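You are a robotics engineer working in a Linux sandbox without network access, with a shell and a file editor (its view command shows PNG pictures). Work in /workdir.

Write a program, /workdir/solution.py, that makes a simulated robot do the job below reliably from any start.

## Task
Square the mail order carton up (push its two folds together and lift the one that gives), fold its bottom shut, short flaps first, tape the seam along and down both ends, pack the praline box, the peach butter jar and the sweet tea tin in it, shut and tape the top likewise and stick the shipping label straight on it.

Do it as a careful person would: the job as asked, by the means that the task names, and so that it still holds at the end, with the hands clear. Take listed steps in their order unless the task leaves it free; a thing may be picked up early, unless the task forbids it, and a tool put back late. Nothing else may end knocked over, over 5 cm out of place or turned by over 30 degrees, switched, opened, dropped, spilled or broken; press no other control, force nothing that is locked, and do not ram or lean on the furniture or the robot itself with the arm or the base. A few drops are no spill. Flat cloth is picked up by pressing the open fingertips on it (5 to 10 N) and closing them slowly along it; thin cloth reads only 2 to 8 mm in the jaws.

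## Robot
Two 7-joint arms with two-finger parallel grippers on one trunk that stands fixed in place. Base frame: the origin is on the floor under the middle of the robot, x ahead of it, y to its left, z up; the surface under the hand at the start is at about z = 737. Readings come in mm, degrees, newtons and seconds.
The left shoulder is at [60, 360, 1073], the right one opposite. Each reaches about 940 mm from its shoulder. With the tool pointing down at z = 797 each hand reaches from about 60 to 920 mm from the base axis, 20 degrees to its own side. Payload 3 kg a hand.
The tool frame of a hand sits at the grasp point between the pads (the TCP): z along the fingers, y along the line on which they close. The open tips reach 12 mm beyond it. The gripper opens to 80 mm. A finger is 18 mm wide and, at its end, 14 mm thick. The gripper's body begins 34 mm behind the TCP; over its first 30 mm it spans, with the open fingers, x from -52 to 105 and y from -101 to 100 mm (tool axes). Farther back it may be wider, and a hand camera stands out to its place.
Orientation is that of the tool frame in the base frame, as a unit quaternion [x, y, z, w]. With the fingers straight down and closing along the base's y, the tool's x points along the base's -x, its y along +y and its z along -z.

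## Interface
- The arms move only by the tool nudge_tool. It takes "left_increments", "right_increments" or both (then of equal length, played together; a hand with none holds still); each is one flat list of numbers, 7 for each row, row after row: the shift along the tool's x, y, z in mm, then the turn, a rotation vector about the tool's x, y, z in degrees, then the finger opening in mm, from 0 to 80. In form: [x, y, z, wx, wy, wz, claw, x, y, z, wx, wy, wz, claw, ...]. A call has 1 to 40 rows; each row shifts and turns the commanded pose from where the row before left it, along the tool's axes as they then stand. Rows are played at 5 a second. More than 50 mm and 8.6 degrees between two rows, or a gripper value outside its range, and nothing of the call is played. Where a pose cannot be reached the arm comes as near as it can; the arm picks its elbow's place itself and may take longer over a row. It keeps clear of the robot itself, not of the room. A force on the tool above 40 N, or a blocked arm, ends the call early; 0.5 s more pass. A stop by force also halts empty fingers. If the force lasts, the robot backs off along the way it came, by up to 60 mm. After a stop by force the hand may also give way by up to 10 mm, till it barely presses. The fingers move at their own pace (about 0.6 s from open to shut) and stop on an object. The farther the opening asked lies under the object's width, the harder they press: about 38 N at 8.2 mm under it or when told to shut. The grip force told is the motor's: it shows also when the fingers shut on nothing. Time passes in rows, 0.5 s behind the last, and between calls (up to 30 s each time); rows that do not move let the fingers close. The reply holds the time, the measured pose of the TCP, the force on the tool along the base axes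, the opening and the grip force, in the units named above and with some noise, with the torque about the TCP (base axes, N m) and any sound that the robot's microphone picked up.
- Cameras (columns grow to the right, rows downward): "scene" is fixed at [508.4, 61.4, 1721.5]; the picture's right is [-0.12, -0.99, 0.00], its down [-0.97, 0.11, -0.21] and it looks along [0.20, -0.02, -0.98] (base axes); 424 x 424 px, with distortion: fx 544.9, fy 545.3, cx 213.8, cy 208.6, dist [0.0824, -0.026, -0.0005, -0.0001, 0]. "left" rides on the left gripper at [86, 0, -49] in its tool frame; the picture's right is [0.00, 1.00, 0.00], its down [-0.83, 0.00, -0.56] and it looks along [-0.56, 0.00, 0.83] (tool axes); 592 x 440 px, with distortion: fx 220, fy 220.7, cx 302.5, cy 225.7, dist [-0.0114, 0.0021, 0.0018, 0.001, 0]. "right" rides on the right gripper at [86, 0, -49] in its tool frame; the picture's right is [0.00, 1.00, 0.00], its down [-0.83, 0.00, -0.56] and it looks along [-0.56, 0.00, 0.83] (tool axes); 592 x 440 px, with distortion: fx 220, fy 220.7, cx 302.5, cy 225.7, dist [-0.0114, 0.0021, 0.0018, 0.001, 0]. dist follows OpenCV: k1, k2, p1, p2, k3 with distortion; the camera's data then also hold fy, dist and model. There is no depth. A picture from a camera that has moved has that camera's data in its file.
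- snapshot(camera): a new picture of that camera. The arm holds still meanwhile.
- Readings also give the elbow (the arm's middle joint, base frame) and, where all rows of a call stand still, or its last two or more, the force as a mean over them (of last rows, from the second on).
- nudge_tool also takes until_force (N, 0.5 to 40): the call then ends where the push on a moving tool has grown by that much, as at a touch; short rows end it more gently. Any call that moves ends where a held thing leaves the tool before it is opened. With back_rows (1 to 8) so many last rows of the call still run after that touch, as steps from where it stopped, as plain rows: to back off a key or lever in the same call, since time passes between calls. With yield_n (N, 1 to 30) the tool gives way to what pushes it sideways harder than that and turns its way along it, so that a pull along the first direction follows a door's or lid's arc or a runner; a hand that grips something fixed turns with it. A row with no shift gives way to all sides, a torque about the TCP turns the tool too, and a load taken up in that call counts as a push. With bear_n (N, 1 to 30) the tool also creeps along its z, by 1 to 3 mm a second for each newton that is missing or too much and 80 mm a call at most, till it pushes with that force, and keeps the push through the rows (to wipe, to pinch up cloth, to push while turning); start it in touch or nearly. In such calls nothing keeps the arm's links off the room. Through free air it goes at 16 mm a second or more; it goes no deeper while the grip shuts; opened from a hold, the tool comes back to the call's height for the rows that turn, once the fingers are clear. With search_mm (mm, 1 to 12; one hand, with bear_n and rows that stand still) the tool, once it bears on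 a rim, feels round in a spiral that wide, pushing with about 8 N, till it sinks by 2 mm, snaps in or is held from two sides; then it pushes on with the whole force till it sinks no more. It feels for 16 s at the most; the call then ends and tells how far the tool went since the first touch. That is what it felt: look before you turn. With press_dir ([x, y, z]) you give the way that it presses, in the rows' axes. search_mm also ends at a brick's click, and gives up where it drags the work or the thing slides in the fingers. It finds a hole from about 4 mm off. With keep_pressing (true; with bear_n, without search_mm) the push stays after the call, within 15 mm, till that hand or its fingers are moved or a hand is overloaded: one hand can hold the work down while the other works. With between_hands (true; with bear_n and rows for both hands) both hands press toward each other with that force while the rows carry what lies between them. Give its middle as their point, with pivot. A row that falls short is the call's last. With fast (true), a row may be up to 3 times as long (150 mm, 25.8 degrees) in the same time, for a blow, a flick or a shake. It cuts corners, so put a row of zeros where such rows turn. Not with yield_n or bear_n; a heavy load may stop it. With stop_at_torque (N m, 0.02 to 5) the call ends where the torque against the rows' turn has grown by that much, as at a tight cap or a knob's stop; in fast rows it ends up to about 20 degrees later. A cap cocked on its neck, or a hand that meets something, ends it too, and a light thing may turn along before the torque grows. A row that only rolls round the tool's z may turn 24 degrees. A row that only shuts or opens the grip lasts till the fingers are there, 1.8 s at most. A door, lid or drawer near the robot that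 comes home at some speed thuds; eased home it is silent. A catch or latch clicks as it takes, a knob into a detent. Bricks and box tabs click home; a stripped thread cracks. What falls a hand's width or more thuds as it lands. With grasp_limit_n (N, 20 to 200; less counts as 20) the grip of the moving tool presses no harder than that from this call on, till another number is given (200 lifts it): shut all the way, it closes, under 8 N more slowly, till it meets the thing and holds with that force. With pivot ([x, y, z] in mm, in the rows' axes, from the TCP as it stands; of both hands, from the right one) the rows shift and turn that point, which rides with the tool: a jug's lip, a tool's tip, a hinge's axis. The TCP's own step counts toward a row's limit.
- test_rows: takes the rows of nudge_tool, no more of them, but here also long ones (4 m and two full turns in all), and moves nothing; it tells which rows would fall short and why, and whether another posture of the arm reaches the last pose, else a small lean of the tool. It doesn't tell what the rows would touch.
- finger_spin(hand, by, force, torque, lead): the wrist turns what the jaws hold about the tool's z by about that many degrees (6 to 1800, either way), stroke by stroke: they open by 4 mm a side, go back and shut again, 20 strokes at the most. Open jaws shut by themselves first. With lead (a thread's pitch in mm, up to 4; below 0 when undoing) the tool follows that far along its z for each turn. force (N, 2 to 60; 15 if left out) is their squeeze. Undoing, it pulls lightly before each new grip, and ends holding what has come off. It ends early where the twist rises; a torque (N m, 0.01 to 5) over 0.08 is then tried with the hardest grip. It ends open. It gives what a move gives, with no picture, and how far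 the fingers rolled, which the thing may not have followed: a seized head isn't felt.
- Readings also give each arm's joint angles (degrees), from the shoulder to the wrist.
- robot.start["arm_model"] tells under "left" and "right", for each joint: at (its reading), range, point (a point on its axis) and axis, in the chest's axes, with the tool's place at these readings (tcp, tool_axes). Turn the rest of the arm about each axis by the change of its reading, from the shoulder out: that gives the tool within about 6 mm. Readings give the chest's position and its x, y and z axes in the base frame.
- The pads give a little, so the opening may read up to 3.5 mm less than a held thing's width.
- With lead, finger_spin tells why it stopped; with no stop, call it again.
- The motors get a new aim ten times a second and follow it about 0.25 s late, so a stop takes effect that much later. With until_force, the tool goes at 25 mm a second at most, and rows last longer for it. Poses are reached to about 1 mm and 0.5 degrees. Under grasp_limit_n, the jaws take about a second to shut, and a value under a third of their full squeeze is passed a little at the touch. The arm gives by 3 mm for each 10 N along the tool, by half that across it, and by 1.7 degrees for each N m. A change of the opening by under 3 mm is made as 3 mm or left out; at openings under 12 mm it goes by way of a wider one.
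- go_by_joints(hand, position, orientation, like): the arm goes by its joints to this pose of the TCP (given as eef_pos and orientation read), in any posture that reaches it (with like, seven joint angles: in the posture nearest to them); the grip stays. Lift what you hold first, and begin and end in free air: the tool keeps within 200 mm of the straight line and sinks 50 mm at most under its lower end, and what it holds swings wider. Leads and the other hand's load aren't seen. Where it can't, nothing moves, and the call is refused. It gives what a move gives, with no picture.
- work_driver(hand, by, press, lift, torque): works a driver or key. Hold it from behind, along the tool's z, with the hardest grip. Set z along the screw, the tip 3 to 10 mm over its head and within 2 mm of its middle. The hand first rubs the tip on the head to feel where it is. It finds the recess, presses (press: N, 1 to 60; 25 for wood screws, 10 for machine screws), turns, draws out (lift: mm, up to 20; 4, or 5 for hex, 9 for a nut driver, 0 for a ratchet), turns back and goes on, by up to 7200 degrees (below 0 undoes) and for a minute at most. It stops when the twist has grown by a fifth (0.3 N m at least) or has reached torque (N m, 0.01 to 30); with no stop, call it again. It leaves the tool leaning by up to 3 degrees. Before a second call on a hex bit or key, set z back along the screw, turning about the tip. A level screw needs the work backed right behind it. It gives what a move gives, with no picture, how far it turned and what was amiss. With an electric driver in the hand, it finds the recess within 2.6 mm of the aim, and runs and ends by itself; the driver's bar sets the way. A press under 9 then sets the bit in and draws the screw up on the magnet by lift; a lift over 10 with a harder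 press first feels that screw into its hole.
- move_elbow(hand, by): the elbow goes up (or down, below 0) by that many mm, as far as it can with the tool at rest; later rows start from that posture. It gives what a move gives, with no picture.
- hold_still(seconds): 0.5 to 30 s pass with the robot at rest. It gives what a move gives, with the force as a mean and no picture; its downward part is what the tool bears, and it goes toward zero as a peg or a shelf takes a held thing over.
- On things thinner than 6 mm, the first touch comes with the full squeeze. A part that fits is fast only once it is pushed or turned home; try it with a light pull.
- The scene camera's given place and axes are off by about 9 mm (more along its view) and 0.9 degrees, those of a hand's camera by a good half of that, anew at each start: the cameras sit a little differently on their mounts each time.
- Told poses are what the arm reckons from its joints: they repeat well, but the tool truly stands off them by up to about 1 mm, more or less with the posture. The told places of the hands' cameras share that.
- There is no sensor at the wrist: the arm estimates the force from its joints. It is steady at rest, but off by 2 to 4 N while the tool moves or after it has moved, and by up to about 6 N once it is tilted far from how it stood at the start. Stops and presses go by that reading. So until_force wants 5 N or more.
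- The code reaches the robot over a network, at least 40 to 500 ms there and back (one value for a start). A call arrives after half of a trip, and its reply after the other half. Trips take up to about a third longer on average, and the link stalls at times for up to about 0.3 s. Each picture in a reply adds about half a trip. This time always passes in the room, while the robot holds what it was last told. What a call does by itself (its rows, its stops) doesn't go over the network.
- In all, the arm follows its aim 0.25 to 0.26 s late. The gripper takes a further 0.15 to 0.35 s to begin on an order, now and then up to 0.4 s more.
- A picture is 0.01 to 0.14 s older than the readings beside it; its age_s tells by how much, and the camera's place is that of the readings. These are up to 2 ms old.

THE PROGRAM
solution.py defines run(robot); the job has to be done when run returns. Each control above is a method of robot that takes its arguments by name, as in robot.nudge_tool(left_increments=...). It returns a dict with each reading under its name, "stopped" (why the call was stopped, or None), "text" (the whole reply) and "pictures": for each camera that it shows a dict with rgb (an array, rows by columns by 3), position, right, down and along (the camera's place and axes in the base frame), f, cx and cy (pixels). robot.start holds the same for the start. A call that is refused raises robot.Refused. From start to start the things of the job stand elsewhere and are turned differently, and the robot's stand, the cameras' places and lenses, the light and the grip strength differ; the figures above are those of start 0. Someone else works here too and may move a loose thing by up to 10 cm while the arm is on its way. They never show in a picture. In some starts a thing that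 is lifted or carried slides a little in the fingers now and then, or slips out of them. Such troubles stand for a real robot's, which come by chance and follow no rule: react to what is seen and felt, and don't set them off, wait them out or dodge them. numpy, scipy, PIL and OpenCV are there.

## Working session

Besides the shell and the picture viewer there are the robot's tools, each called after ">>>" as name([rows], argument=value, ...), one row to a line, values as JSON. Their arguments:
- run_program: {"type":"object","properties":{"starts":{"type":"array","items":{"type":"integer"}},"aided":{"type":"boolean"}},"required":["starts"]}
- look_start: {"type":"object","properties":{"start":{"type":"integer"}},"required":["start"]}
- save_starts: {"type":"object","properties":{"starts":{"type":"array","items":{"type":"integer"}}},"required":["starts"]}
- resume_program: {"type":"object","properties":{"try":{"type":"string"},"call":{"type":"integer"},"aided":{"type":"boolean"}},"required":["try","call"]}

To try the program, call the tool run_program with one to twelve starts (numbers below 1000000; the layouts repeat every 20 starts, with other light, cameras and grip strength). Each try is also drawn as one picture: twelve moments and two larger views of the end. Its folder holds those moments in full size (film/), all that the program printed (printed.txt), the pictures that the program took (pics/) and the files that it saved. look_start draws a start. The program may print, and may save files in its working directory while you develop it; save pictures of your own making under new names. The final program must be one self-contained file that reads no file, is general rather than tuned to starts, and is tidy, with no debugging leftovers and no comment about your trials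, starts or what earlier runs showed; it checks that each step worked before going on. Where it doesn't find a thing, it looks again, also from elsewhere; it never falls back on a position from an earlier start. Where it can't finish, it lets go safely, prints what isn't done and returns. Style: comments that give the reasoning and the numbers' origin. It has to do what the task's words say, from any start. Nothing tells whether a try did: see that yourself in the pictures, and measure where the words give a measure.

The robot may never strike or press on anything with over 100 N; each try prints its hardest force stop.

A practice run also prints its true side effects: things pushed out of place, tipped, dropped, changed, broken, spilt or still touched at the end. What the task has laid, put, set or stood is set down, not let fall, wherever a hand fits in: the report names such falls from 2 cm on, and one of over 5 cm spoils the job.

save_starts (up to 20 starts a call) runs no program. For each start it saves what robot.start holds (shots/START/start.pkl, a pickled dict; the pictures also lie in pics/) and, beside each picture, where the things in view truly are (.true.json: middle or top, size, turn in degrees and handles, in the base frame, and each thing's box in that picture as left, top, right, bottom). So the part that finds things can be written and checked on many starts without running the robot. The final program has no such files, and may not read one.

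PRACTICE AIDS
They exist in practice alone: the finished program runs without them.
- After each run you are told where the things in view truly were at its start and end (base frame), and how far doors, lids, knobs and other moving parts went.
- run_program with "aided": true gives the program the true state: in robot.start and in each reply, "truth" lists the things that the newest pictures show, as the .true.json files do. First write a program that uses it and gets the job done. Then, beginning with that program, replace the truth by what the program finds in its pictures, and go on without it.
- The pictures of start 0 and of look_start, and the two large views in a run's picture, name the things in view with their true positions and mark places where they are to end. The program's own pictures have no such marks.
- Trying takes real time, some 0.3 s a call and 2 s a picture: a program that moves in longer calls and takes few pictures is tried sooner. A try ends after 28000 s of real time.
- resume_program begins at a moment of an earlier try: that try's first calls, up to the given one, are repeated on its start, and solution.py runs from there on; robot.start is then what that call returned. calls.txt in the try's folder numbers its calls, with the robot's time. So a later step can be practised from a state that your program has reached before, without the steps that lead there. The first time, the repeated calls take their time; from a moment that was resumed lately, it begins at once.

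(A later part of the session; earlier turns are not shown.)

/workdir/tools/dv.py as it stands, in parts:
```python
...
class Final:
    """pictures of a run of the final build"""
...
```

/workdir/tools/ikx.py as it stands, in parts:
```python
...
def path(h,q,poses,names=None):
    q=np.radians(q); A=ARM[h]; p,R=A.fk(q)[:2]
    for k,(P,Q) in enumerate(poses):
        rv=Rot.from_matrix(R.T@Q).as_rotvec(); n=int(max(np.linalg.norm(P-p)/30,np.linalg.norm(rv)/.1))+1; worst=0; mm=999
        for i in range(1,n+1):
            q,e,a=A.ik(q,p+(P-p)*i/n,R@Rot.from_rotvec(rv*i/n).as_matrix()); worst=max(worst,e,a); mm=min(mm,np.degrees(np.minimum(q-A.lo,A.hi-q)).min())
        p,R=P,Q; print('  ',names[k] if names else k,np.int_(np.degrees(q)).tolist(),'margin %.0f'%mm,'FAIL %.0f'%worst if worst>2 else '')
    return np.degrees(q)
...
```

>>> run_program(starts=[240,241,242,243,244,245,246,247,248,249])

```text
start 240: the program ran to its end; ended at 1174 s after 664 calls; force stops 1, the hardest at 40 N; side effects: none; picture: runs/105_start240/film.png
truly, at the start (base frame, mm): mail order carton middle [734.0, 2.0, 738.0], turned -108.0 degrees; praline box middle [664.0, 274.0, 756.0], turned -36.0 degrees; mail order carton inside top [691.0, 16.0, 810.0], turned -108.0 degrees; peach butter jar middle [596.0, -358.0, 769.0], turned -73.0 degrees; sweet tea tin middle [669.0, 162.0, 770.0], turned 84.0 degrees; shipping label middle [783.0, 249.0, 811.0], turned -105.0 degrees; mail order carton back bottom flap middle [609.0, -105.0, 747.0], turned to 0.0 degrees (shut 90.0, open 0.0); mail order carton back wall middle [691.0, -131.0, 747.0], turned to 178.0 degrees (shut 90.0, open 0.0); label feeder middle [813.0, 241.0, 774.0], turned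 -105.0 degrees; mail order carton left bottom flap middle [664.0, 56.0, 744.0], turned to 0.0 degrees (shut 90.0, open 0.0); mail order carton front bottom flap middle [651.0, 28.0, 738.0], turned to 0.0 degrees (shut 90.0, open 0.0); mail order carton back top flap middle [774.0, -157.0, 747.0], turned to 0.0 degrees (shut 90.0, open 0.0); mail order carton left wall middle [743.0, 31.0, 744.0], turned to 2.0 degrees (shut 90.0, open 0.0)
truly, at the end (base frame, mm): mail order carton middle [653.0, -82.0, 789.0], turned 174.0 degrees; shipping label middle [656.0, -43.0, 841.0], turned -96.0 degrees; mail order carton front top flap middle [657.0, -47.0, 839.0], turned to 90.2 degrees (shut 90.0, open 0.0); mail order carton back top flap middle [664.0, 25.0, 839.0], turned to 90.3 degrees (shut 90.0, open 0.0); mail order carton right top flap middle [595.0, -4.0, 836.0], turned to 89.9 degrees (shut 90.0, open 0.0); mail order carton back wall middle [668.0, 61.0, 789.0], turned to 90.2 degrees (shut 90.0, open 0.0); mail order carton right wall middle [559.0, 0.0, 789.0], turned to 89.8 degrees (shut 90.0, open 0.0); mail order carton left top flap middle [726.0, -17.0, 836.0], turned to 89.9 degrees (shut 90.0, open 0.0); label feeder middle [813.0, 241.0, 774.0], turned -105.0 degrees; red tape gun middle [756.0, -390.0, 765.0], turned 30.0 degrees; mail order carton left wall middle [762.0, -21.0, 789.0], turned to 89.8 degrees (shut 90.0, open 0.0)
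truly, parts that move: mail order carton back bottom flap turns from 90 (shut) to 0 (open) degrees: 0 at the start, -1.6 to 90.3 on the way, 90 at the end; mail order carton back wall turns from 90 (shut) to 0 (open) degrees: 178 at the start, 45 to 178 on the way, 90.2 at the end; mail order carton left bottom flap turns from 90 (shut) to 0 (open) degrees: 0 at the start, 0 to 100.8 on the way, 89.7 at the end; mail order carton front bottom flap turns from 90 (shut) to 0 (open) degrees: 0 at the start, -1.5 to 90.2 on the way, 90 at the end; mail order carton back top flap turns from 90 (shut) to 0 (open) degrees: 0 at the start, -115.4 to 90.4 on the way, 90.3 at the end; mail order carton left wall turns from 90 (shut) to 0 (open) degrees: 2 at the start, 2 to 135 on the way, 89.8 at the end; mail order carton right bottom flap turns from 90 (shut) to 0 (open) degrees: -0 at the start, -0 to 99.2 on the way, 89.7 at the end; mail order carton right wall turns from 90 (shut) to 0 (open) degrees: 2 at the start, 2 to 135 on the way, 89.8 at the end
Trying to stick the label on: stopped in row 15 (right hand): the force on the tool passed its limit at 40 N (the readings are from after the stop); the commanded pose is now the measured one.
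Trying to stick the label on: the shipping label cannot be found.
Trying to stick the label on: the shipping label cannot be found.
Trying to stick the label on: the shipping label cannot be found.
Trying to stick the label on: the shipping label cannot be found.
Not done: stick the label on; see the label sit straight; leave the tape gun in its place

start 241: the program ran to its end; ended at 1134 s after 538 calls; force stops 0; side effects: none; picture: runs/105_start241/film.png
truly, at the start (base frame, mm): mail order carton middle [709.0, -55.0, 740.0], turned -94.0 degrees; praline box middle [729.0, 164.0, 758.0], turned -61.0 degrees; mail order carton inside top [665.0, -52.0, 812.0], turned -94.0 degrees; peach butter jar middle [605.0, -369.0, 771.0], turned -84.0 degrees; sweet tea tin middle [617.0, 191.0, 772.0], turned -99.0 degrees; shipping label middle [832.0, 143.0, 813.0], turned -94.0 degrees; mail order carton back bottom flap middle [615.0, -189.0, 749.0], turned to 0.0 degrees (shut 90.0, open 0.0); mail order carton left bottom flap middle [629.0, -20.0, 746.0], turned to 0.0 degrees (shut 90.0, open 0.0); mail order carton back wall middle [701.0, -195.0, 749.0], turned to 178.0 degrees (shut 90.0, open 0.0); mail order carton front bottom flap middle [623.0, -50.0, 740.0], turned to 0.0 degrees (shut 90.0, open 0.0); mail order carton left wall middle [711.0, -25.0, 746.0], turned to 2.0 degrees (shut 90.0, open 0.0); label feeder middle [863.0, 141.0, 776.0], turned -94.0 degrees; mail order carton back top flap middle [787.0, -200.0, 749.0], turned to 0.0 degrees (shut 90.0, open 0.0); red tape gun middle [739.0, -444.0, 767.0], turned 6.0 degrees; mail order carton left top flap middle [794.0, -30.0, 746.0], turned to 0.0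 degrees (shut 90.0, open 0.0); mail order carton front top flap middle [796.0, -61.0, 740.0], turned to 0.0 degrees (shut 90.0, open 0.0)
truly, at the end (base frame, mm): mail order carton middle [653.0, -114.0, 791.0], turned 175.0 degrees; shipping label middle [654.0, -76.0, 843.0], turned -95.0 degrees; mail order carton front top flap middle [657.0, -78.0, 841.0], turned to 90.2 degrees (shut 90.0, open 0.0); mail order carton back top flap middle [663.0, -6.0, 841.0], turned to 90.3 degrees (shut 90.0, open 0.0); mail order carton right top flap middle [594.0, -36.0, 837.0], turned to 89.9 degrees (shut 90.0, open 0.0); mail order carton back wall middle [666.0, 29.0, 791.0], turned to 90.2 degrees (shut 90.0, open 0.0); mail order carton left top flap middle [726.0, -48.0, 837.0], turned to 89.9 degrees (shut 90.0, open 0.0); mail order carton right wall middle [558.0, -33.0, 791.0], turned to 89.8 degrees (shut 90.0, open 0.0); mail order carton left wall middle [761.0, -52.0, 791.0], turned to 89.8 degrees (shut 90.0, open 0.0); label feeder middle [863.0, 141.0, 776.0], turned -94.0 degrees; red tape gun middle [738.0, -443.0, 767.0], turned 7.0 degrees
truly, parts that move: mail order carton back bottom flap turns from 90 (shut) to 0 (open) degrees: 0 at the start, -3 to 90.3 on the way, 90 at the end; mail order carton left bottom flap turns from 90 (shut) to 0 (open) degrees: 0 at the start, 0 to 101.8 on the way, 89.7 at the end; mail order carton back wall turns from 90 (shut) to 0 (open) degrees: 178 at the start, 45 to 178 on the way, 90.2 at the end; mail order carton front bottom flap turns from 90 (shut) to 0 (open) degrees: 0 at the start, -1.5 to 90.3 on the way, 90 at the end; mail order carton left wall turns from 90 (shut) to 0 (open) degrees: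 2 at the start, 2 to 135 on the way, 89.8 at the end; mail order carton back top flap turns from 90 (shut) to 0 (open) degrees: 0 at the start, -115.8 to 90.5 on the way, 90.3 at the end; mail order carton left top flap turns from 90 (shut) to 0 (open) degrees: 0 at the start, -9.8 to 101.6 on the way, 89.9 at the end; mail order carton front top flap turns from 90 (shut) to 0 (open) degrees: 0 at the start, -116.1 to 90.3 on the way, 90.2 at the end
The parcel is packed, taped and labelled.

start 242: the program ran to its end; ended at 356 s after 271 calls; force stops 0; side effects: mo tea was dropped, not set down; sweet tea tin was let fall 8 cm into its place; picture: runs/105_start242/film.png
truly, at the start (base frame, mm): mail order carton middle [701.0, 49.0, 745.0], turned -100.0 degrees; praline box middle [691.0, 300.0, 763.0], turned -85.0 degrees; mail order carton inside top [657.0, 57.0, 816.0], turned -100.0 degrees; peach butter jar middle [626.0, -240.0, 776.0], turned -58.0 degrees; sweet tea tin middle [908.0, 158.0, 776.0], turned -66.0 degrees; shipping label middle [835.0, 303.0, 818.0], turned -77.0 degrees; mail order carton back bottom flap middle [591.0, -73.0, 754.0], turned to 0.0 degrees (shut 90.0, open 0.0); mail order carton left bottom flap middle [625.0, 94.0, 751.0], turned to 0.0 degrees (shut 90.0, open 0.0); mail order carton back wall middle [676.0, -88.0, 754.0], turned to 178.0 degrees (shut 90.0, open 0.0); label feeder middle [865.0, 310.0, 780.0], turned -77.0 degrees; mail order carton front bottom flap middle [616.0, 65.0, 745.0], turned to 0.0 degrees (shut 90.0, open 0.0); mail order carton left wall middle [706.0, 79.0, 751.0], turned to 2.0 degrees (shut 90.0, open 0.0); mail order carton back top flap middle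 [760.0, -104.0, 754.0], turned to 0.0 degrees (shut 90.0, open 0.0); mail order carton left top flap middle [787.0, 64.0, 751.0], turned to 0.0 degrees (shut 90.0, open 0.0)
truly, at the end (base frame, mm): mail order carton middle [701.0, 49.0, 745.0], turned -100.0 degrees; praline box middle [691.0, 300.0, 763.0], turned -85.0 degrees; mail order carton inside top [657.0, 57.0, 816.0], turned -100.0 degrees; peach butter jar middle [626.0, -240.0, 776.0], turned -58.0 degrees; sweet tea tin middle [937.0, 175.0, 768.0], turned -108.0 degrees; shipping label middle [835.0, 303.0, 818.0], turned -77.0 degrees; mail order carton right bottom flap middle [589.0, -103.0, 747.0], turned to -0.0 degrees (shut 90.0, open 0.0); mail order carton left bottom flap middle [625.0, 94.0, 751.0], turned to 0.0 degrees (shut 90.0, open 0.0); mail order carton back bottom flap middle [591.0, -73.0, 754.0], turned to 0.0 degrees (shut 90.0, open 0.0); mail order carton right wall middle [670.0, -118.0, 747.0], turned to 2.0 degrees (shut 90.0, open 0.0); mail order carton back wall middle [676.0, -88.0, 754.0], turned to 178.0 degrees (shut 90.0, open 0.0); mail order carton front bottom flap middle [616.0, 65.0, 745.0], turned to 0.0 degrees (shut 90.0, open 0.0); mail order carton left wall middle [706.0, 79.0, 751.0], turned to 2.0 degrees (shut 90.0, open 0.0); mail order carton right top flap middle [751.0, -133.0, 747.0], turned to -0.0 degrees (shut 90.0, open 0.0); mail order carton back top flap middle [760.0, -104.0, 754.0], turned to 0.0 degrees (shut 90.0, open 0.0); mail order carton left top flap middle [787.0, 64.0, 751.0], turned to 0.0 degrees (shut 90.0, open 0.0)
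truly, parts that move: mail order carton back bottom flap turns from 90 (shut) to 0 (open) degrees: 0 at the start, 0 to 0 on the way, 0 at the end; mail order carton left bottom flap turns from 90 (shut) to 0 (open) degrees: 0 at the start, 0 to 0 on the way, 0 at the end; mail order carton back wall turns from 90 (shut) to 0 (open) degrees: 178 at the start, 178 to 178 on the way, 178 at the end; mail order carton front bottom flap turns from 90 (shut) to 0 (open) degrees: 0 at the start, 0 to 0 on the way, 0 at the end; mail order carton left wall turns from 90 (shut) to 0 (open) degrees: 2 at the start, 2 to 2 on the way, 2 at the end; mail order carton back top flap turns from 90 (shut) to 0 (open) degrees: 0 at the start, 0 to 0 on the way, 0 at the end; mail order carton left top flap turns from 90 (shut) to 0 (open) degrees: 0 at the start, 0 to 0 on the way, 0 at the end; mail order carton front top flap turns from 90 (shut) to 0 (open) degrees: 0 at the start, 0 to 0 on the way, 0 at the end
Trying to make room for the carton: it has slipped out of the left hand.
Trying to make room for the carton: the sweet tea tin cannot be stood up where it lies.
Trying to make room for the carton: the sweet tea tin cannot be stood up where it lies.
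Trying to make room for the carton: the sweet tea tin cannot be stood up where it lies.
Trying to make room for the carton: the sweet tea tin cannot be stood up where it lies.
Not done: make room for the carton; open the carton; square it up; stand it up; see it stand bottom up; fold the short bottom flaps; fold the long bottom flaps; tape the bottom; have the tape gun out of the way; turn the carton over; see it stand upright; spread the top flaps; pack the goods; fold the short top flaps; fold the long top flaps; tape the top; stick the label on; see the label sit straight; leave the tape gun in its place

start 243: the program ran to its end; ended at 994 s after 502 calls; force stops 0; side effects: none; picture: runs/105_start243/film.png
truly, at the start (base frame, mm): mail order carton middle [730.0, 55.0, 745.0], turned -87.0 degrees; praline box middle [730.0, 305.0, 763.0], turned 59.0 degrees; mail order carton inside top [686.0, 52.0, 817.0], turned -87.0 degrees; peach butter jar middle [663.0, -269.0, 776.0], turned -77.0 degrees; sweet tea tin middle [623.0, 329.0, 777.0], turned -46.0 degrees; shipping label middle [829.0, 266.0, 818.0], turned -87.0 degrees; mail order carton back bottom flap middle [652.0, -90.0, 754.0], turned to 0.0 degrees (shut 90.0, open 0.0); mail order carton right bottom flap middle [657.0, -119.0, 747.0], turned to -0.0 degrees (shut 90.0, open 0.0); mail order carton back wall middle [738.0, -85.0, 754.0], turned to 178.0 degrees (shut 90.0, open 0.0); mail order carton front bottom flap middle [644.0, 50.0, 745.0], turned to 0.0 degrees (shut 90.0, open 0.0); mail order carton left bottom flap middle [646.0, 80.0, 751.0], turned to 0.0 degrees (shut 90.0, open 0.0); mail order carton back top flap middle [824.0, -80.0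, 754.0], turned to 0.0 degrees (shut 90.0, open 0.0); mail order carton left wall middle [729.0, 85.0, 751.0], turned to 2.0 degrees (shut 90.0, open 0.0); red tape gun middle [805.0, -328.0, 772.0], turned 13.0 degrees; mail order carton front top flap middle [816.0, 60.0, 745.0], turned to 0.0 degrees (shut 90.0, open 0.0); mail order carton left top flap middle [811.0, 89.0, 751.0], turned to 0.0 degrees (shut 90.0, open 0.0)
truly, at the end (base frame, mm): mail order carton middle [673.0, -71.0, 795.0], turned 174.0 degrees; shipping label middle [673.0, -32.0, 848.0], turned -96.0 degrees; mail order carton front top flap middle [677.0, -36.0, 846.0], turned to 90.3 degrees (shut 90.0, open 0.0); mail order carton back top flap middle [685.0, 36.0, 846.0], turned to 90.3 degrees (shut 90.0, open 0.0); mail order carton right top flap middle [615.0, 7.0, 842.0], turned to 89.9 degrees (shut 90.0, open 0.0); mail order carton back wall middle [688.0, 72.0, 796.0], turned to 90.2 degrees (shut 90.0, open 0.0); mail order carton left top flap middle [747.0, -7.0, 842.0], turned to 89.9 degrees (shut 90.0, open 0.0); mail order carton right wall middle [580.0, 11.0, 795.0], turned to 89.8 degrees (shut 90.0, open 0.0); mail order carton left wall middle [782.0, -10.0, 796.0], turned to 89.8 degrees (shut 90.0, open 0.0); label feeder middle [860.0, 267.0, 781.0], turned -87.0 degrees; red tape gun middle [804.0, -327.0, 772.0], turned 13.0 degrees
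truly, parts that move: mail order carton back bottom flap turns from 90 (shut) to 0 (open) degrees: 0 at the start, -1.5 to 90.3 on the way, 90 at the end; mail order carton right bottom flap turns from 90 (shut) to 0 (open) degrees: -0 at the start, -0 to 99.9 on the way, 89.7 at the end; mail order carton back wall turns from 90 (shut) to 0 (open) degrees: 178 at the start, 46 to 178 on the way, 90.2 at the end; mail order carton front bottom flap turns from 90 (shut) to 0 (open) degrees: 0 at the start, -0.7 to 90.2 on the way, 90 at the end; mail order carton left bottom flap turns from 90 (shut) to 0 (open) degrees: 0 at the start, 0 to 99.1 on the way, 89.7 at the end; mail order carton back top flap turns from 90 (shut) to 0 (open) degrees: 0 at the start, -114.5 to 90.4 on the way, 90.3 at the end; mail order carton left wall turns from 90 (shut) to 0 (open) degrees: 2 at the start, 2 to 134 on the way, 89.8 at the end; mail order carton front top flap turns from 90 (shut) to 0 (open) degrees: 0 at the start, -114.8 to 90.3 on the way, 90.3 at the end
The parcel is packed, taped and labelled.

start 244: the program ran to its end; ended at 1103 s after 524 calls; force stops 0; side effects: none; picture: runs/105_start244/film.png
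truly, at the start (base frame, mm): mail order carton middle [676.0, 11.0, 749.0], turned -72.0 degrees; praline box middle [616.0, 284.0, 767.0], turned 143.0 degrees; mail order carton inside top [634.0, -3.0, 821.0], turned -72.0 degrees; peach butter jar middle [633.0, -285.0, 780.0], turned -60.0 degrees; sweet tea tin middle [613.0, 180.0, 781.0], turned -162.0 degrees; shipping label middle [749.0, 266.0, 822.0], turned -74.0 degrees; mail order carton back bottom flap middle [637.0, -149.0, 758.0], turned to 0.0 degrees (shut 90.0, open 0.0); mail order carton back wall middle [719.0, -123.0, 758.0], turned to 178.0 degrees (shut 90.0, open 0.0); mail order carton front bottom flap middle [594.0, -16.0, 749.0], turned to 0.0 degrees (shut 90.0, open 0.0); mail order carton left bottom flap middle [589.0, 14.0, 755.0], turned to 0.0 degrees (shut 90.0, open 0.0); mail order carton left wall middle [667.0, 39.0, 755.0], turned to 2.0 degrees (shut 90.0, open 0.0); mail order carton back top flap middle [801.0, -96.0, 758.0], turned to 0.0 degrees (shut 90.0, open 0.0); label feeder middle [779.0, 274.0, 785.0], turned -74.0 degrees; mail order carton front top flap middle [758.0, 37.0, 749.0], turned to 0.0 degrees (shut 90.0, open 0.0); red tape gun middle [744.0, -413.0, 776.0], turned 9.0 degrees; mail order carton left top flap middle [745.0, 64.0, 755.0], turned to 0.0 degrees (shut 90.0, open 0.0)
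truly, at the end (base frame, mm): mail order carton middle [623.0, -87.0, 799.0], turned -176.0 degrees; shipping label middle [618.0, -47.0, 852.0], turned -85.0 degrees; mail order carton front top flap middle [620.0, -51.0, 850.0], turned to 90.2 degrees (shut 90.0, open 0.0); mail order carton back top flap middle [614.0, 21.0, 850.0], turned to 90.3 degrees (shut 90.0, open 0.0); mail order carton right top flap middle [551.0, -20.0, 846.0], turned to 89.9 degrees (shut 90.0, open 0.0); mail order carton back wall middle [611.0, 57.0, 799.0], turned to 90.2 degrees (shut 90.0, open 0.0); mail order carton left top flap middle [683.0, -10.0, 846.0], turned to 89.9 degrees (shut 90.0, open 0.0); mail order carton right wall middle [516.0, -23.0, 799.0], turned to 89.8 degrees (shut 90.0, open 0.0); mail order carton left wall middle [719.0, -7.0, 799.0], turned to 89.8 degrees (shut 90.0, open 0.0); label feeder middle [779.0, 274.0, 785.0], turned -74.0 degrees; red tape gun middle [744.0, -412.0, 776.0], turned 9.0 degrees
truly, parts that move: mail order carton back bottom flap turns from 90 (shut) to 0 (open) degrees: 0 at the start, -2.6 to 90.3 on the way, 90 at the end; mail order carton back wall turns from 90 (shut) to 0 (open) degrees: 178 at the start, 45 to 178 on the way, 90.2 at the end; mail order carton front bottom flap turns from 90 (shut) to 0 (open) degrees: 0 at the start, -1.5 to 90.3 on the way, 90 at the end; mail order carton left bottom flap turns from 90 (shut) to 0 (open) degrees: 0 at the start, 0 to 101 on the way, 89.7 at the end; mail order carton left wall turns from 90 (shut) to 0 (open) degrees: 2 at the start, 2 to 135 on the way, 89.8 at the end; mail order carton back top flap turns from 90 (shut) to 0 (open) degrees: 0 at the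 start, -116.8 to 90.5 on the way, 90.3 at the end; mail order carton front top flap turns from 90 (shut) to 0 (open) degrees: 0 at the start, -117 to 90.3 on the way, 90.2 at the end; mail order carton left top flap turns from 90 (shut) to 0 (open) degrees: 0 at the start, -9.2 to 100.4 on the way, 89.9 at the end
The parcel is packed, taped and labelled.

start 245: the program ran to its end; ended at 1078 s after 530 calls; force stops 0; side effects: none; picture: runs/105_start245/film.png
truly, at the start (base frame, mm): mail order carton middle [658.0, 35.0, 746.0], turned -88.0 degrees; praline box middle [711.0, 241.0, 765.0], turned -26.0 degrees; mail order carton inside top [614.0, 33.0, 818.0], turned -88.0 degrees; peach butter jar middle [675.0, -259.0, 778.0], turned -88.0 degrees; sweet tea tin middle [605.0, 257.0, 778.0], turned 162.0 degrees; shipping label middle [815.0, 241.0, 820.0], turned -84.0 degrees; mail order carton back wall middle [664.0, -105.0, 755.0], turned to 178.0 degrees (shut 90.0, open 0.0); mail order carton back bottom flap middle [578.0, -108.0, 755.0], turned to 0.0 degrees (shut 90.0, open 0.0); mail order carton back top flap middle [750.0, -101.0, 755.0], turned to 0.0 degrees (shut 90.0, open 0.0); red tape gun middle [730.0, -347.0, 774.0], turned 14.0 degrees; mail order carton front bottom flap middle [572.0, 32.0, 746.0], turned to 0.0 degrees (shut 90.0, open 0.0); mail order carton left wall middle [657.0, 65.0, 753.0], turned to 2.0 degrees (shut 90.0, open 0.0); mail order carton front top flap middle [744.0, 39.0, 746.0], turned to 0.0 degrees (shut 90.0, open 0.0); mail order carton left bottom flap middle [574.0, 62.0, 753.0], turned to 0.0 degrees (shut 90.0, open 0.0); mail order carton left top flap middle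 [739.0, 69.0, 753.0], turned to 0.0 degrees (shut 90.0, open 0.0); label feeder middle [846.0, 245.0, 782.0], turned -84.0 degrees
truly, at the end (base frame, mm): mail order carton middle [634.0, -59.0, 797.0], turned 178.0 degrees; shipping label middle [631.0, -19.0, 850.0], turned -92.0 degrees; mail order carton front top flap middle [635.0, -24.0, 847.0], turned to 90.2 degrees (shut 90.0, open 0.0); mail order carton back top flap middle [637.0, 49.0, 847.0], turned to 90.3 degrees (shut 90.0, open 0.0); mail order carton right top flap middle [570.0, 15.0, 844.0], turned to 89.9 degrees (shut 90.0, open 0.0); mail order carton back wall middle [638.0, 84.0, 797.0], turned to 90.3 degrees (shut 90.0, open 0.0); mail order carton left top flap middle [702.0, 10.0, 844.0], turned to 89.9 degrees (shut 90.0, open 0.0); mail order carton right wall middle [534.0, 16.0, 797.0], turned to 89.7 degrees (shut 90.0, open 0.0); mail order carton left wall middle [738.0, 9.0, 797.0], turned to 89.7 degrees (shut 90.0, open 0.0); red tape gun middle [730.0, -345.0, 774.0], turned 14.0 degrees; label feeder middle [846.0, 245.0, 782.0], turned -84.0 degrees
truly, parts that move: mail order carton back wall turns from 90 (shut) to 0 (open) degrees: 178 at the start, 45 to 178 on the way, 90.3 at the end; mail order carton back bottom flap turns from 90 (shut) to 0 (open) degrees: 0 at the start, -1.5 to 90.3 on the way, 90 at the end; mail order carton back top flap turns from 90 (shut) to 0 (open) degrees: 0 at the start, -116.5 to 90.5 on the way, 90.3 at the end; mail order carton front bottom flap turns from 90 (shut) to 0 (open) degrees: 0 at the start, -0.5 to 90.3 on the way, 90 at the end; mail order carton left wall turns from 90 (shut) to 0 (open) degrees: 2 at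 the start, 2 to 135 on the way, 89.7 at the end; mail order carton front top flap turns from 90 (shut) to 0 (open) degrees: 0 at the start, -115.6 to 90.3 on the way, 90.2 at the end; mail order carton left bottom flap turns from 90 (shut) to 0 (open) degrees: 0 at the start, 0 to 99.4 on the way, 89.7 at the end; mail order carton left top flap turns from 90 (shut) to 0 (open) degrees: 0 at the start, -9.4 to 100.7 on the way, 89.9 at the end
The parcel is packed, taped and labelled.

start 246: the program ran to its end; ended at 1112 s after 535 calls; force stops 0; side effects: none; picture: runs/105_start246/film.png
truly, at the start (base frame, mm): mail order carton middle [690.0, -88.0, 748.0], turned -108.0 degrees; praline box middle [727.0, 209.0, 766.0], turned -144.0 degrees; mail order carton inside top [647.0, -74.0, 820.0], turned -108.0 degrees; peach butter jar middle [555.0, -423.0, 779.0], turned -94.0 degrees; sweet tea tin middle [622.0, 118.0, 780.0], turned -64.0 degrees; shipping label middle [834.0, 131.0, 821.0], turned -92.0 degrees; mail order carton back bottom flap middle [564.0, -194.0, 757.0], turned to 0.0 degrees (shut 90.0, open 0.0); mail order carton back wall middle [646.0, -221.0, 757.0], turned to 178.0 degrees (shut 90.0, open 0.0); mail order carton back top flap middle [728.0, -248.0, 757.0], turned to 0.0 degrees (shut 90.0, open 0.0); mail order carton front bottom flap middle [608.0, -61.0, 748.0], turned to 0.0 degrees (shut 90.0, open 0.0); mail order carton left bottom flap middle [621.0, -34.0, 754.0], turned to 0.0 degrees (shut 90.0, open 0.0); mail order carton left wall middle [699.0, -59.0, 754.0], turned to 2.0 degrees (shut 90.0, open 0.0); mail order carton front top flap middle [772.0, -115.0, 748.0], turned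 to 0.0 degrees (shut 90.0, open 0.0); mail order carton left top flap middle [777.0, -85.0, 754.0], turned to 0.0 degrees (shut 90.0, open 0.0); label feeder middle [865.0, 130.0, 784.0], turned -92.0 degrees; red tape gun middle [774.0, -472.0, 775.0], turned -3.0 degrees
truly, at the end (base frame, mm): mail order carton middle [612.0, -116.0, 799.0], turned 175.0 degrees; shipping label middle [612.0, -76.0, 852.0], turned -96.0 degrees; mail order carton front top flap middle [615.0, -80.0, 849.0], turned to 90.2 degrees (shut 90.0, open 0.0); mail order carton back top flap middle [622.0, -8.0, 849.0], turned to 90.3 degrees (shut 90.0, open 0.0); mail order carton right top flap middle [553.0, -38.0, 845.0], turned to 89.9 degrees (shut 90.0, open 0.0); mail order carton back wall middle [625.0, 27.0, 799.0], turned to 90.3 degrees (shut 90.0, open 0.0); mail order carton left top flap middle [685.0, -51.0, 845.0], turned to 89.9 degrees (shut 90.0, open 0.0); mail order carton right wall middle [517.0, -34.0, 799.0], turned to 89.7 degrees (shut 90.0, open 0.0); mail order carton left wall middle [720.0, -54.0, 799.0], turned to 89.7 degrees (shut 90.0, open 0.0); label feeder middle [864.0, 130.0, 784.0], turned -92.0 degrees
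truly, parts that move: mail order carton back bottom flap turns from 90 (shut) to 0 (open) degrees: 0 at the start, -1.6 to 90.3 on the way, 90 at the end; mail order carton back wall turns from 90 (shut) to 0 (open) degrees: 178 at the start, 46.8 to 178 on the way, 90.3 at the end; mail order carton back top flap turns from 90 (shut) to 0 (open) degrees: 0 at the start, -114 to 90.5 on the way, 90.3 at the end; mail order carton front bottom flap turns from 90 (shut) to 0 (open) degrees: 0 at the start, -1.5 to 90.2 on the way, 90 at the end; mail order carton left bottom flap turns from 90 (shut) to 0 (open) degrees: 0 at the start, 0 to 103.4 on the way, 89.7 at the end; mail order carton left wall turns from 90 (shut) to 0 (open) degrees: 2 at the start, 2 to 133.2 on the way, 89.7 at the end; mail order carton front top flap turns from 90 (shut) to 0 (open) degrees: 0 at the start, -116 to 90.3 on the way, 90.2 at the end; mail order carton left top flap turns from 90 (shut) to 0 (open) degrees: 0 at the start, -7.9 to 100.7 on the way, 89.9 at the end
The parcel is packed, taped and labelled.

start 247: the program ran to its end; ended at 996 s after 489 calls; force stops 0; side effects: none; picture: runs/105_start247/film.png
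truly, at the start (base frame, mm): mail order carton middle [677.0, 137.0, 746.0], turned -83.0 degrees; praline box middle [666.0, 416.0, 764.0], turned 90.0 degrees; mail order carton inside top [633.0, 132.0, 817.0], turned -83.0 degrees; peach butter jar middle [632.0, -191.0, 777.0], turned -73.0 degrees; sweet tea tin middle [574.0, 354.0, 777.0], turned 162.0 degrees; shipping label middle [762.0, 354.0, 819.0], turned -83.0 degrees; mail order carton right bottom flap middle [616.0, -42.0, 748.0], turned to -0.0 degrees (shut 90.0, open 0.0); mail order carton back bottom flap middle [609.0, -12.0, 754.0], turned to 0.0 degrees (shut 90.0, open 0.0); mail order carton back wall middle [694.0, -2.0, 754.0], turned to 178.0 degrees (shut 90.0, open 0.0); red tape gun middle [777.0, -240.0, 773.0], turned 17.0 degrees; mail order carton back top flap middle [780.0, 9.0, 754.0], turned to 0.0 degrees (shut 90.0, open 0.0); mail order carton left bottom flap middle [592.0, 157.0, 752.0], turned to 0.0 degrees (shut 90.0, open 0.0); mail order carton front bottom flap middle [592.0, 127.0, 746.0], turned to 0.0 degrees (shut 90.0, open 0.0); mail order carton left wall middle [674.0, 167.0, 752.0], turned to 2.0 degrees (shut 90.0, open 0.0)
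truly, at the end (base frame, mm): mail order carton middle [618.0, -40.0, 796.0], turned 176.0 degrees; shipping label middle [617.0, 0.0, 849.0], turned -94.0 degrees; mail order carton front top flap middle [620.0, -4.0, 847.0], turned to 90.2 degrees (shut 90.0, open 0.0); mail order carton back top flap middle [625.0, 68.0, 847.0], turned to 90.3 degrees (shut 90.0, open 0.0); mail order carton right top flap middle [557.0, 36.0, 843.0], turned to 89.9 degrees (shut 90.0, open 0.0); mail order carton back wall middle [627.0, 104.0, 796.0], turned to 90.2 degrees (shut 90.0, open 0.0); mail order carton left top flap middle [689.0, 27.0, 843.0], turned to 89.9 degrees (shut 90.0, open 0.0); mail order carton right wall middle [521.0, 39.0, 796.0], turned to 89.8 degrees (shut 90.0, open 0.0); mail order carton left wall middle [724.0, 25.0, 796.0], turned to 89.8 degrees (shut 90.0, open 0.0); red tape gun middle [779.0, -237.0, 773.0], turned 17.0 degrees; label feeder middle [793.0, 358.0, 781.0], turned -83.0 degrees
truly, parts that move: mail order carton right bottom flap turns from 90 (shut) to 0 (open) degrees: -0 at the start, -0 to 99.3 on the way, 89.7 at the end; mail order carton back bottom flap turns from 90 (shut) to 0 (open) degrees: 0 at the start, -1.5 to 90.3 on the way, 90 at the end; mail order carton back wall turns from 90 (shut) to 0 (open) degrees: 178 at the start, 45.9 to 178 on the way, 90.2 at the end; mail order carton back top flap turns from 90 (shut) to 0 (open) degrees: 0 at the start, -114.4 to 90.4 on the way, 90.3 at the end; mail order carton left bottom flap turns from 90 (shut) to 0 (open) degrees: 0 at the start, 0 to 100.5 on the way, 89.7 at the end; mail order carton front bottom flap turns from 90 (shut) to 0 (open) degrees: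 0 at the start, -2.2 to 90.3 on the way, 90 at the end; mail order carton left wall turns from 90 (shut) to 0 (open) degrees: 2 at the start, 2 to 134.1 on the way, 89.8 at the end; mail order carton left top flap turns from 90 (shut) to 0 (open) degrees: 0 at the start, -8.1 to 100.4 on the way, 89.9 at the end
The parcel is packed, taped and labelled.

start 248: the program ran to its end; ended at 1072 s after 513 calls; force stops 0; side effects: none; picture: runs/105_start248/film.png
truly, at the start (base frame, mm): mail order carton middle [706.0, -15.0, 739.0], turned -92.0 degrees; praline box middle [689.0, 283.0, 757.0], turned -7.0 degrees; mail order carton inside top [661.0, -14.0, 811.0], turned -92.0 degrees; peach butter jar middle [621.0, -304.0, 770.0], turned -63.0 degrees; sweet tea tin middle [682.0, 153.0, 771.0], turned 124.0 degrees; shipping label middle [830.0, 188.0, 812.0], turned -88.0 degrees; mail order carton left bottom flap middle [624.0, 18.0, 745.0], turned to 0.0 degrees (shut 90.0, open 0.0); mail order carton back bottom flap middle [614.0, -152.0, 748.0], turned to 0.0 degrees (shut 90.0, open 0.0); mail order carton front bottom flap middle [619.0, -12.0, 739.0], turned to 0.0 degrees (shut 90.0, open 0.0); mail order carton left wall middle [707.0, 15.0, 745.0], turned to 2.0 degrees (shut 90.0, open 0.0); mail order carton back wall middle [701.0, -155.0, 748.0], turned to 178.0 degrees (shut 90.0, open 0.0); label feeder middle [861.0, 189.0, 775.0], turned -88.0 degrees; mail order carton left top flap middle [789.0, 12.0, 745.0], turned to 0.0 degrees (shut 90.0, open 0.0); mail order carton back top flap middle [787.0, -158.0, 748.0], turned to 0.0 degrees (shut 90.0, open 0.0)
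truly, at the end (base frame, mm): mail order carton middle [634.0, -99.0, 789.0], turned 176.0 degrees; shipping label middle [635.0, -58.0, 842.0], turned -94.0 degrees; mail order carton front top flap middle [637.0, -64.0, 840.0], turned to 90.3 degrees (shut 90.0, open 0.0); mail order carton back top flap middle [642.0, 9.0, 840.0], turned to 90.3 degrees (shut 90.0, open 0.0); mail order carton right top flap middle [574.0, -23.0, 836.0], turned to 89.9 degrees (shut 90.0, open 0.0); mail order carton back wall middle [645.0, 44.0, 790.0], turned to 90.2 degrees (shut 90.0, open 0.0); mail order carton left top flap middle [705.0, -32.0, 836.0], turned to 89.9 degrees (shut 90.0, open 0.0); mail order carton right wall middle [538.0, -20.0, 789.0], turned to 89.8 degrees (shut 90.0, open 0.0); mail order carton left wall middle [741.0, -35.0, 790.0], turned to 89.8 degrees (shut 90.0, open 0.0); label feeder middle [861.0, 189.0, 775.0], turned -88.0 degrees; red tape gun middle [717.0, -436.0, 766.0], turned -1.0 degrees; carton leaflet middle [993.0, -123.0, 870.0], turned -101.0 degrees
truly, parts that move: mail order carton left bottom flap turns from 90 (shut) to 0 (open) degrees: 0 at the start, 0 to 101.5 on the way, 89.7 at the end; mail order carton back bottom flap turns from 90 (shut) to 0 (open) degrees: 0 at the start, -4.4 to 90.3 on the way, 90 at the end; mail order carton front bottom flap turns from 90 (shut) to 0 (open) degrees: 0 at the start, -1.5 to 90.3 on the way, 90 at the end; mail order carton left wall turns from 90 (shut) to 0 (open) degrees: 2 at the start, 2 to 135 on the way, 89.8 at the end; mail order carton back wall turns from 90 (shut) to 0 (open) degrees: 178 at the start, 45 to 178 on the way, 90.2 at the end; mail order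 carton left top flap turns from 90 (shut) to 0 (open) degrees: 0 at the start, -9 to 100.6 on the way, 89.9 at the end; mail order carton back top flap turns from 90 (shut) to 0 (open) degrees: 0 at the start, -115.4 to 90.4 on the way, 90.3 at the end; mail order carton front top flap turns from 90 (shut) to 0 (open) degrees: 0 at the start, -115.8 to 90.3 on the way, 90.3 at the end
The parcel is packed, taped and labelled.

start 249: the program ran to its end; ended at 1193 s after 599 calls; force stops 0; side effects: none; picture: runs/105_start249/film.png
truly, at the start (base frame, mm): mail order carton middle [658.0, -44.0, 750.0], turned -80.0 degrees; praline box middle [661.0, 230.0, 768.0], turned 129.0 degrees; mail order carton inside top [614.0, -52.0, 822.0], turned -80.0 degrees; peach butter jar middle [564.0, -373.0, 781.0], turned -75.0 degrees; sweet tea tin middle [656.0, 125.0, 782.0], turned 102.0 degrees; shipping label middle [800.0, 130.0, 823.0], turned -52.0 degrees; mail order carton left wall middle [653.0, -15.0, 756.0], turned to 2.0 degrees (shut 90.0, open 0.0); mail order carton left bottom flap middle [571.0, -29.0, 756.0], turned to 0.0 degrees (shut 90.0, open 0.0); label feeder middle [825.0, 149.0, 786.0], turned -52.0 degrees; mail order carton back bottom flap middle [598.0, -197.0, 759.0], turned to 0.0 degrees (shut 90.0, open 0.0); mail order carton left top flap middle [734.0, 0.0, 756.0], turned to 0.0 degrees (shut 90.0, open 0.0); mail order carton front bottom flap middle [573.0, -60.0, 750.0], turned to 0.0 degrees (shut 90.0, open 0.0); mail order carton front top flap middle [743.0, -29.0, 750.0], turned to 0.0 degrees (shut 90.0, open 0.0); mail order carton back wall middle [683.0, -182.0, 759.0], turned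 to 178.0 degrees (shut 90.0, open 0.0); mail order carton back top flap middle [768.0, -167.0, 759.0], turned to 0.0 degrees (shut 90.0, open 0.0)
truly, at the end (base frame, mm): mail order carton middle [607.0, -224.0, 801.0], turned -179.0 degrees; shipping label middle [601.0, -184.0, 853.0], turned -89.0 degrees; mail order carton front top flap middle [606.0, -188.0, 851.0], turned to 90.3 degrees (shut 90.0, open 0.0); mail order carton back top flap middle [605.0, -116.0, 851.0], turned to 90.3 degrees (shut 90.0, open 0.0); mail order carton right top flap middle [539.0, -153.0, 848.0], turned to 89.9 degrees (shut 90.0, open 0.0); mail order carton back wall middle [604.0, -80.0, 801.0], turned to 90.2 degrees (shut 90.0, open 0.0); mail order carton left top flap middle [672.0, -151.0, 848.0], turned to 89.9 degrees (shut 90.0, open 0.0); mail order carton right wall middle [504.0, -154.0, 801.0], turned to 89.8 degrees (shut 90.0, open 0.0); mail order carton left wall middle [707.0, -150.0, 801.0], turned to 89.8 degrees (shut 90.0, open 0.0); mail order carton back bottom flap middle [605.0, -116.0, 750.0], turned to 90.0 degrees (shut 90.0, open 0.0); red tape gun middle [775.0, -466.0, 777.0], turned -8.0 degrees; label feeder middle [824.0, 149.0, 786.0], turned -52.0 degrees
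truly, parts that move: mail order carton left wall turns from 90 (shut) to 0 (open) degrees: 2 at the start, 2 to 132.8 on the way, 89.8 at the end; mail order carton left bottom flap turns from 90 (shut) to 0 (open) degrees: 0 at the start, 0 to 100 on the way, 89.7 at the end; mail order carton back bottom flap turns from 90 (shut) to 0 (open) degrees: 0 at the start, -1.4 to 90.3 on the way, 90 at the end; mail order carton left top flap turns from 90 (shut) to 0 (open) degrees: 0 at the start, -8.7 to 100.9 on the way, 89.9 at the end; mail order carton front bottom flap turns from 90 (shut) to 0 (open) degrees: 0 at the start, -1.5 to 90.3 on the way, 90 at the end; mail order carton front top flap turns from 90 (shut) to 0 (open) degrees: 0 at the start, -115.2 to 90.3 on the way, 90.3 at the end; mail order carton back wall turns from 90 (shut) to 0 (open) degrees: 178 at the start, 47.2 to 178 on the way, 90.2 at the end; mail order carton back top flap turns from 90 (shut) to 0 (open) degrees: 0 at the start, -116.5 to 90.5 on the way, 90.3 at the end
Trying to pack the goods: it has slipped out of the right hand.
The parcel is packed, taped and labelled.
```

```bash
cd /workdir && grep -n "def stick_label" prog/40_job.py && sed -n '/# The label/,$p' prog/40_job.py | head -120
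```

```text
1216:    def stick_label(self):
    # The label
    # ---------------------------------------------------------------------------------

    def see_label(self):
        """Look at the label from close by, until it shows where it was expected."""
        for _ in range(4):
            before = self.label.place
            views = self.arms.look({LEFT: [self.parked(LEFT), viewpoint(LEFT, before(-20, 0, 75), 150, 50, 230)]})
            if not self.locate(self.label, views, before):
                self.seek(self.label)
            elif before.distance(self.label.place) < 8:
                return
        raise Trouble("the label cannot be made out on its feeder")

    def peeling(self):
        """The poses before the label, pinching its free end (which has no glue), and with the
        label drawn its own length up and back off the feeder. The fingers dip by 35 degrees to
        keep the wrist above the table."""
        place = self.label.place
        pinch = Pose(place(-44.5, 0, 92), axes(slanting(place.ex, 55), place.ey), 40)
        return pinch.moved(-40 * place.ex - 7 * UP), pinch, pinch.moved(58 * UP - 89 * place.ex).opened(0)

    def make_way_to_label(self):
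        """The hand comes at the label low down. If the parcel is within 10 mm of its way, push it
        along the table's edge with two spread fingers, which keep it from turning."""
        before, pinch, peeled = self.peeling()
        swept = np.vstack([hand_points(pose) for pose in (before, pinch, pinch.toward(peeled, 0.5), peeled)])
        for _ in range(3):
            box = self.see_box(SHUT)
            parcel = standing(2 * HALF_LENGTH, 2 * HALF_WIDTH, box.top)
            if parcel.gap(box.local(swept)) > 10:
                return
            shift = next(s for s in itertools.count(0, 5) if parcel.gap(box.local(swept + s * self.edge.ey)) > 22)
            beside = tip_at(box(0, HALF_WIDTH + 12, 64), leaning(box, LEFT, 15), 80, -1)
            self.move({LEFT: [beside.raised(120), beside.raised(55)], RIGHT: self.parked(RIGHT)})
            self.move({LEFT: [beside, beside.moved(-(shift + 10) * self.edge.ey)]}, 5)
            self.box = Carton(Place(box.origin - shift * self.edge.ey, box.yaw), UPRIGHT, SHUT)
            self.move({LEFT: self.arms.aim[LEFT].moved(20 * box.ey + 120 * UP)}, 15)
        raise Trouble("the parcel stays in the way to the label")

    def peel_label(self):
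        before, pinch, peeled = self.peeling()
        self.arms.set_posture(LEFT, ELBOW_OUT)
        self.move({LEFT: before.raised(100)})
        self.move({LEFT: before}, 10)
        # The closing fingers tilt the label's end up, so the hand rises with it.
        self.move({LEFT: [pinch.raised(-below).opened(12 + 4 * below) for below in range(7, -1, -1)]}, 5)
        if not self.arms.grip(LEFT, HARDEST, -1, 2):
            raise Trouble("the fingers do not shut on the label")
        self.move({LEFT: peeled}, 4)

    def label_skew(self):
        """Paper is too thin to be felt in the fingers, so the right camera checks that it hangs
        there, and at what angle. That is good to 3 degrees, so under 6 counts as straight."""
        tool = self.arms.pose(LEFT)

        def hanging(x):
            aside, out, skew, droop = x
            R = tool.R @ turn([0, 1, 0], skew) @ turn([1, 0, 0], droop)
            return HANGING_LABEL.posed(tool.p + tool.R @ [aside, 0, out], R)

        for azimuth in (75, 95):
            views = self.arms.look({RIGHT: viewpoint(RIGHT, tool.backed(-60).p, azimuth, 60, 260)})
            fits = [refine(views, hanging, [0, 0, skew, droop], [2, 2, 2, 3])
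                    for skew in (-10, 0, 10) for droop in (0, 10)]
            (_, _, skew, _), support = max(fits, key=lambda fit: fit[1])
            if support > 0.35:
                return skew if abs(skew) > 6 else 0
        raise Trouble("the label is not in the fingers")

    def stick_label(self):
        """Set the label's far end on the carton, swing the rest down about it and dab it fast.
        As on the instruction sheet it lies lengthwise beside the seam."""
        self.see_label()
        self.make_way_to_label()
        self.see_label()
        self.peel_label()
        box = self.box
        middle = Place(box(0, -33, box.top), box.yaw)

        def laying(angle, skew=0):
            # The first 28 mm of the label follow the fingers, which dip by 50 degrees; the other
            # 78 mm lean on its far end at this angle.
            R = axes(slanting(box.ex, 40), box.ey) @ turn([0, 1, 0], -skew)
            return Pose(middle(55 - 78 * cos(angle) - 28 * cos(50), 0, 78 * sin(angle) + 28 * sin(50)), R)

        def dabbing(x):
            return tip_at(middle(x, 0, -4), leaning(box, RIGHT, 0))     # 7 N

        aside = self.parked(RIGHT).moved(-80 * box.ey)
        self.move({LEFT: [self.arms.aim[LEFT].raised(90), laying(59).raised(27)], RIGHT: aside}, 20)
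        skew = self.label_skew()
        self.move({LEFT: laying(59, skew).raised(27), RIGHT: aside})
        self.move({LEFT: laying(59, skew)}, 5)
        self.move({LEFT: [laying(a, skew) for a in steps(59, 1, 5)]})
        self.arms.release(LEFT, 14)
        clear = laying(1, skew).backed(25)      # the lower finger slides out from under the label's end
        self.move({LEFT: clear}, 3)
        self.move({LEFT: [clear.raised(100), clear.moved(200 * UP + 250 * box.ey), self.parked(LEFT)]})
        # Four dabs with the shut fingertips, 28 mm across, cover its length.
        self.move({RIGHT: [dabbing(39).raised(70), dabbing(39).raised(20)]})
        self.move({RIGHT: [dabbing(x).raised(h) for x in (39, 13, -13, -39) for h in (16, 4, 0, 0, 0, 16)]}, 9)
        self.move({RIGHT: dabbing(-39).raised(100)})

    def check_label(self):
        """Its outline and its white paper have to show on the parcel. This also leaves the hands clear."""
        box = self.see_box()
        views = [self.arms.picture(hand) for hand in BOTH]
        top = Place(box(0, 0, box.top), box.yaw)
        place, support = STUCK_LABEL.find(views, top.origin[2], top)
        paper = place.origin + LABEL_FACE @ place.R.T
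        if support < 0.4 or max(view.sample(view.tint(grey), paper).mean() for view in views) < 0.5:
            raise Trouble("the label does not show on the carton")
        if abs(wrap(place.yaw - box.yaw, 180)) > 5:
            raise Trouble("the label is crooked")
```

View /workdir/runs/105_start240/film.png

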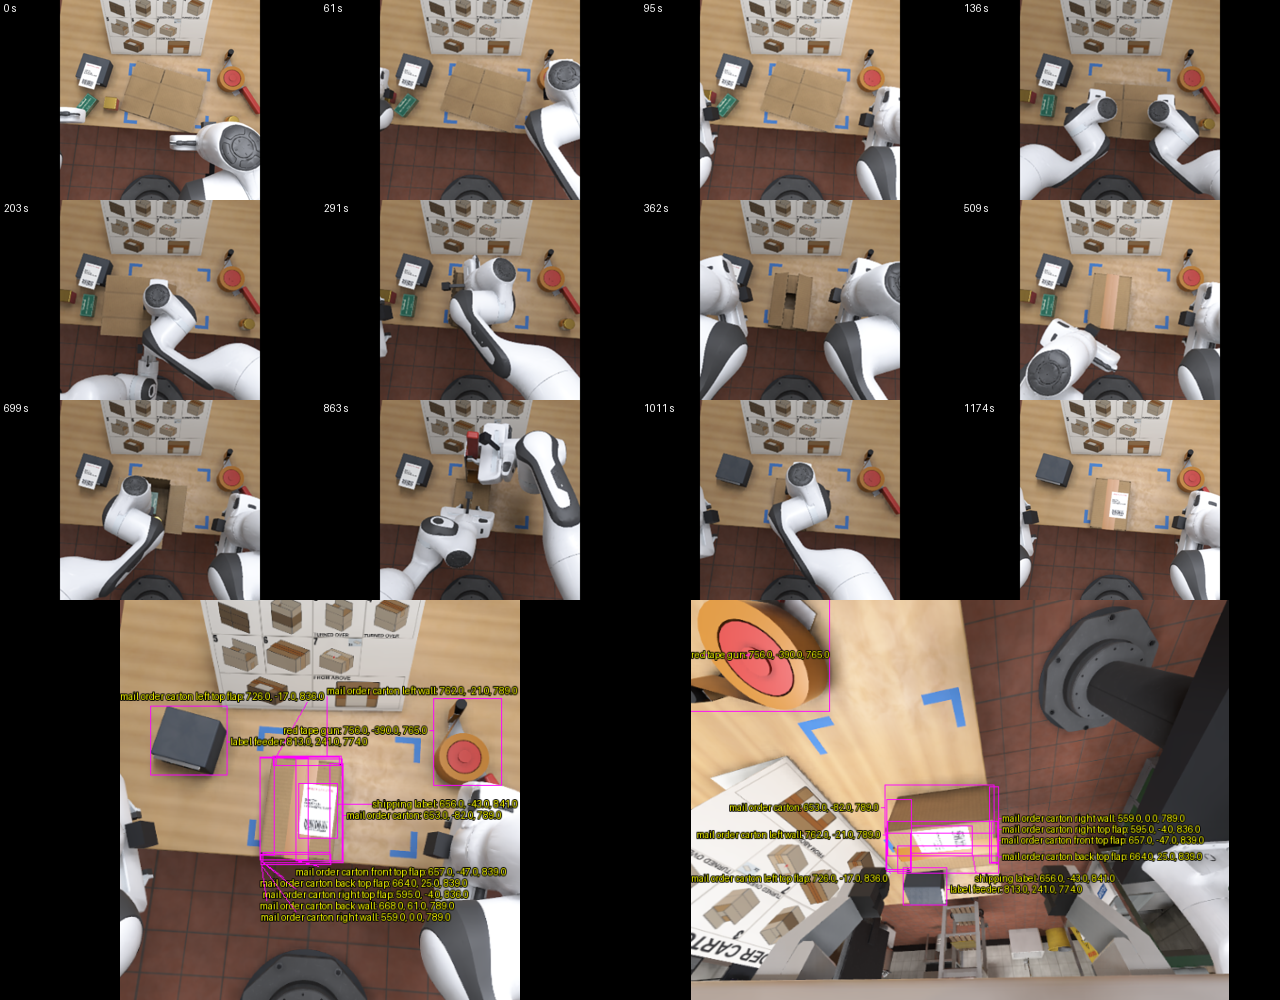

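```bash
cd /workdir && export OMP_NUM_THREADS=1 && awk '$2>985 && $2<1020' runs/105_start240/calls.txt | cut -c1-120; python - <<'E'
import sys; sys.path.insert(0,'tools')
from dv import *
for s,z in ((240,738),(241,740),(243,745)): print(s,Final(f'105_start{s}').z,z-1.75)
E
```

```text
520 985.8 s nudge_tool
521 988.5 s nudge_tool
522 989.5 s hold_still
523 989.6 s snapshot
524 993.3 s nudge_tool
525 995.0 s nudge_tool
526 998.2 s nudge_tool
527 1000.0 s nudge_tool
528 1002.4 s nudge_tool
529 1007.1 s nudge_tool
530 1010.9 s nudge_tool
531 1014.3 s nudge_tool
532 1015.7 s nudge_tool
533 1017.0 s nudge_tool
534 1019.6 s nudge_tool
240 737.0863139162361 736.25
241 738.1171652988402 738.25
243 744.133984600051 743.25
```

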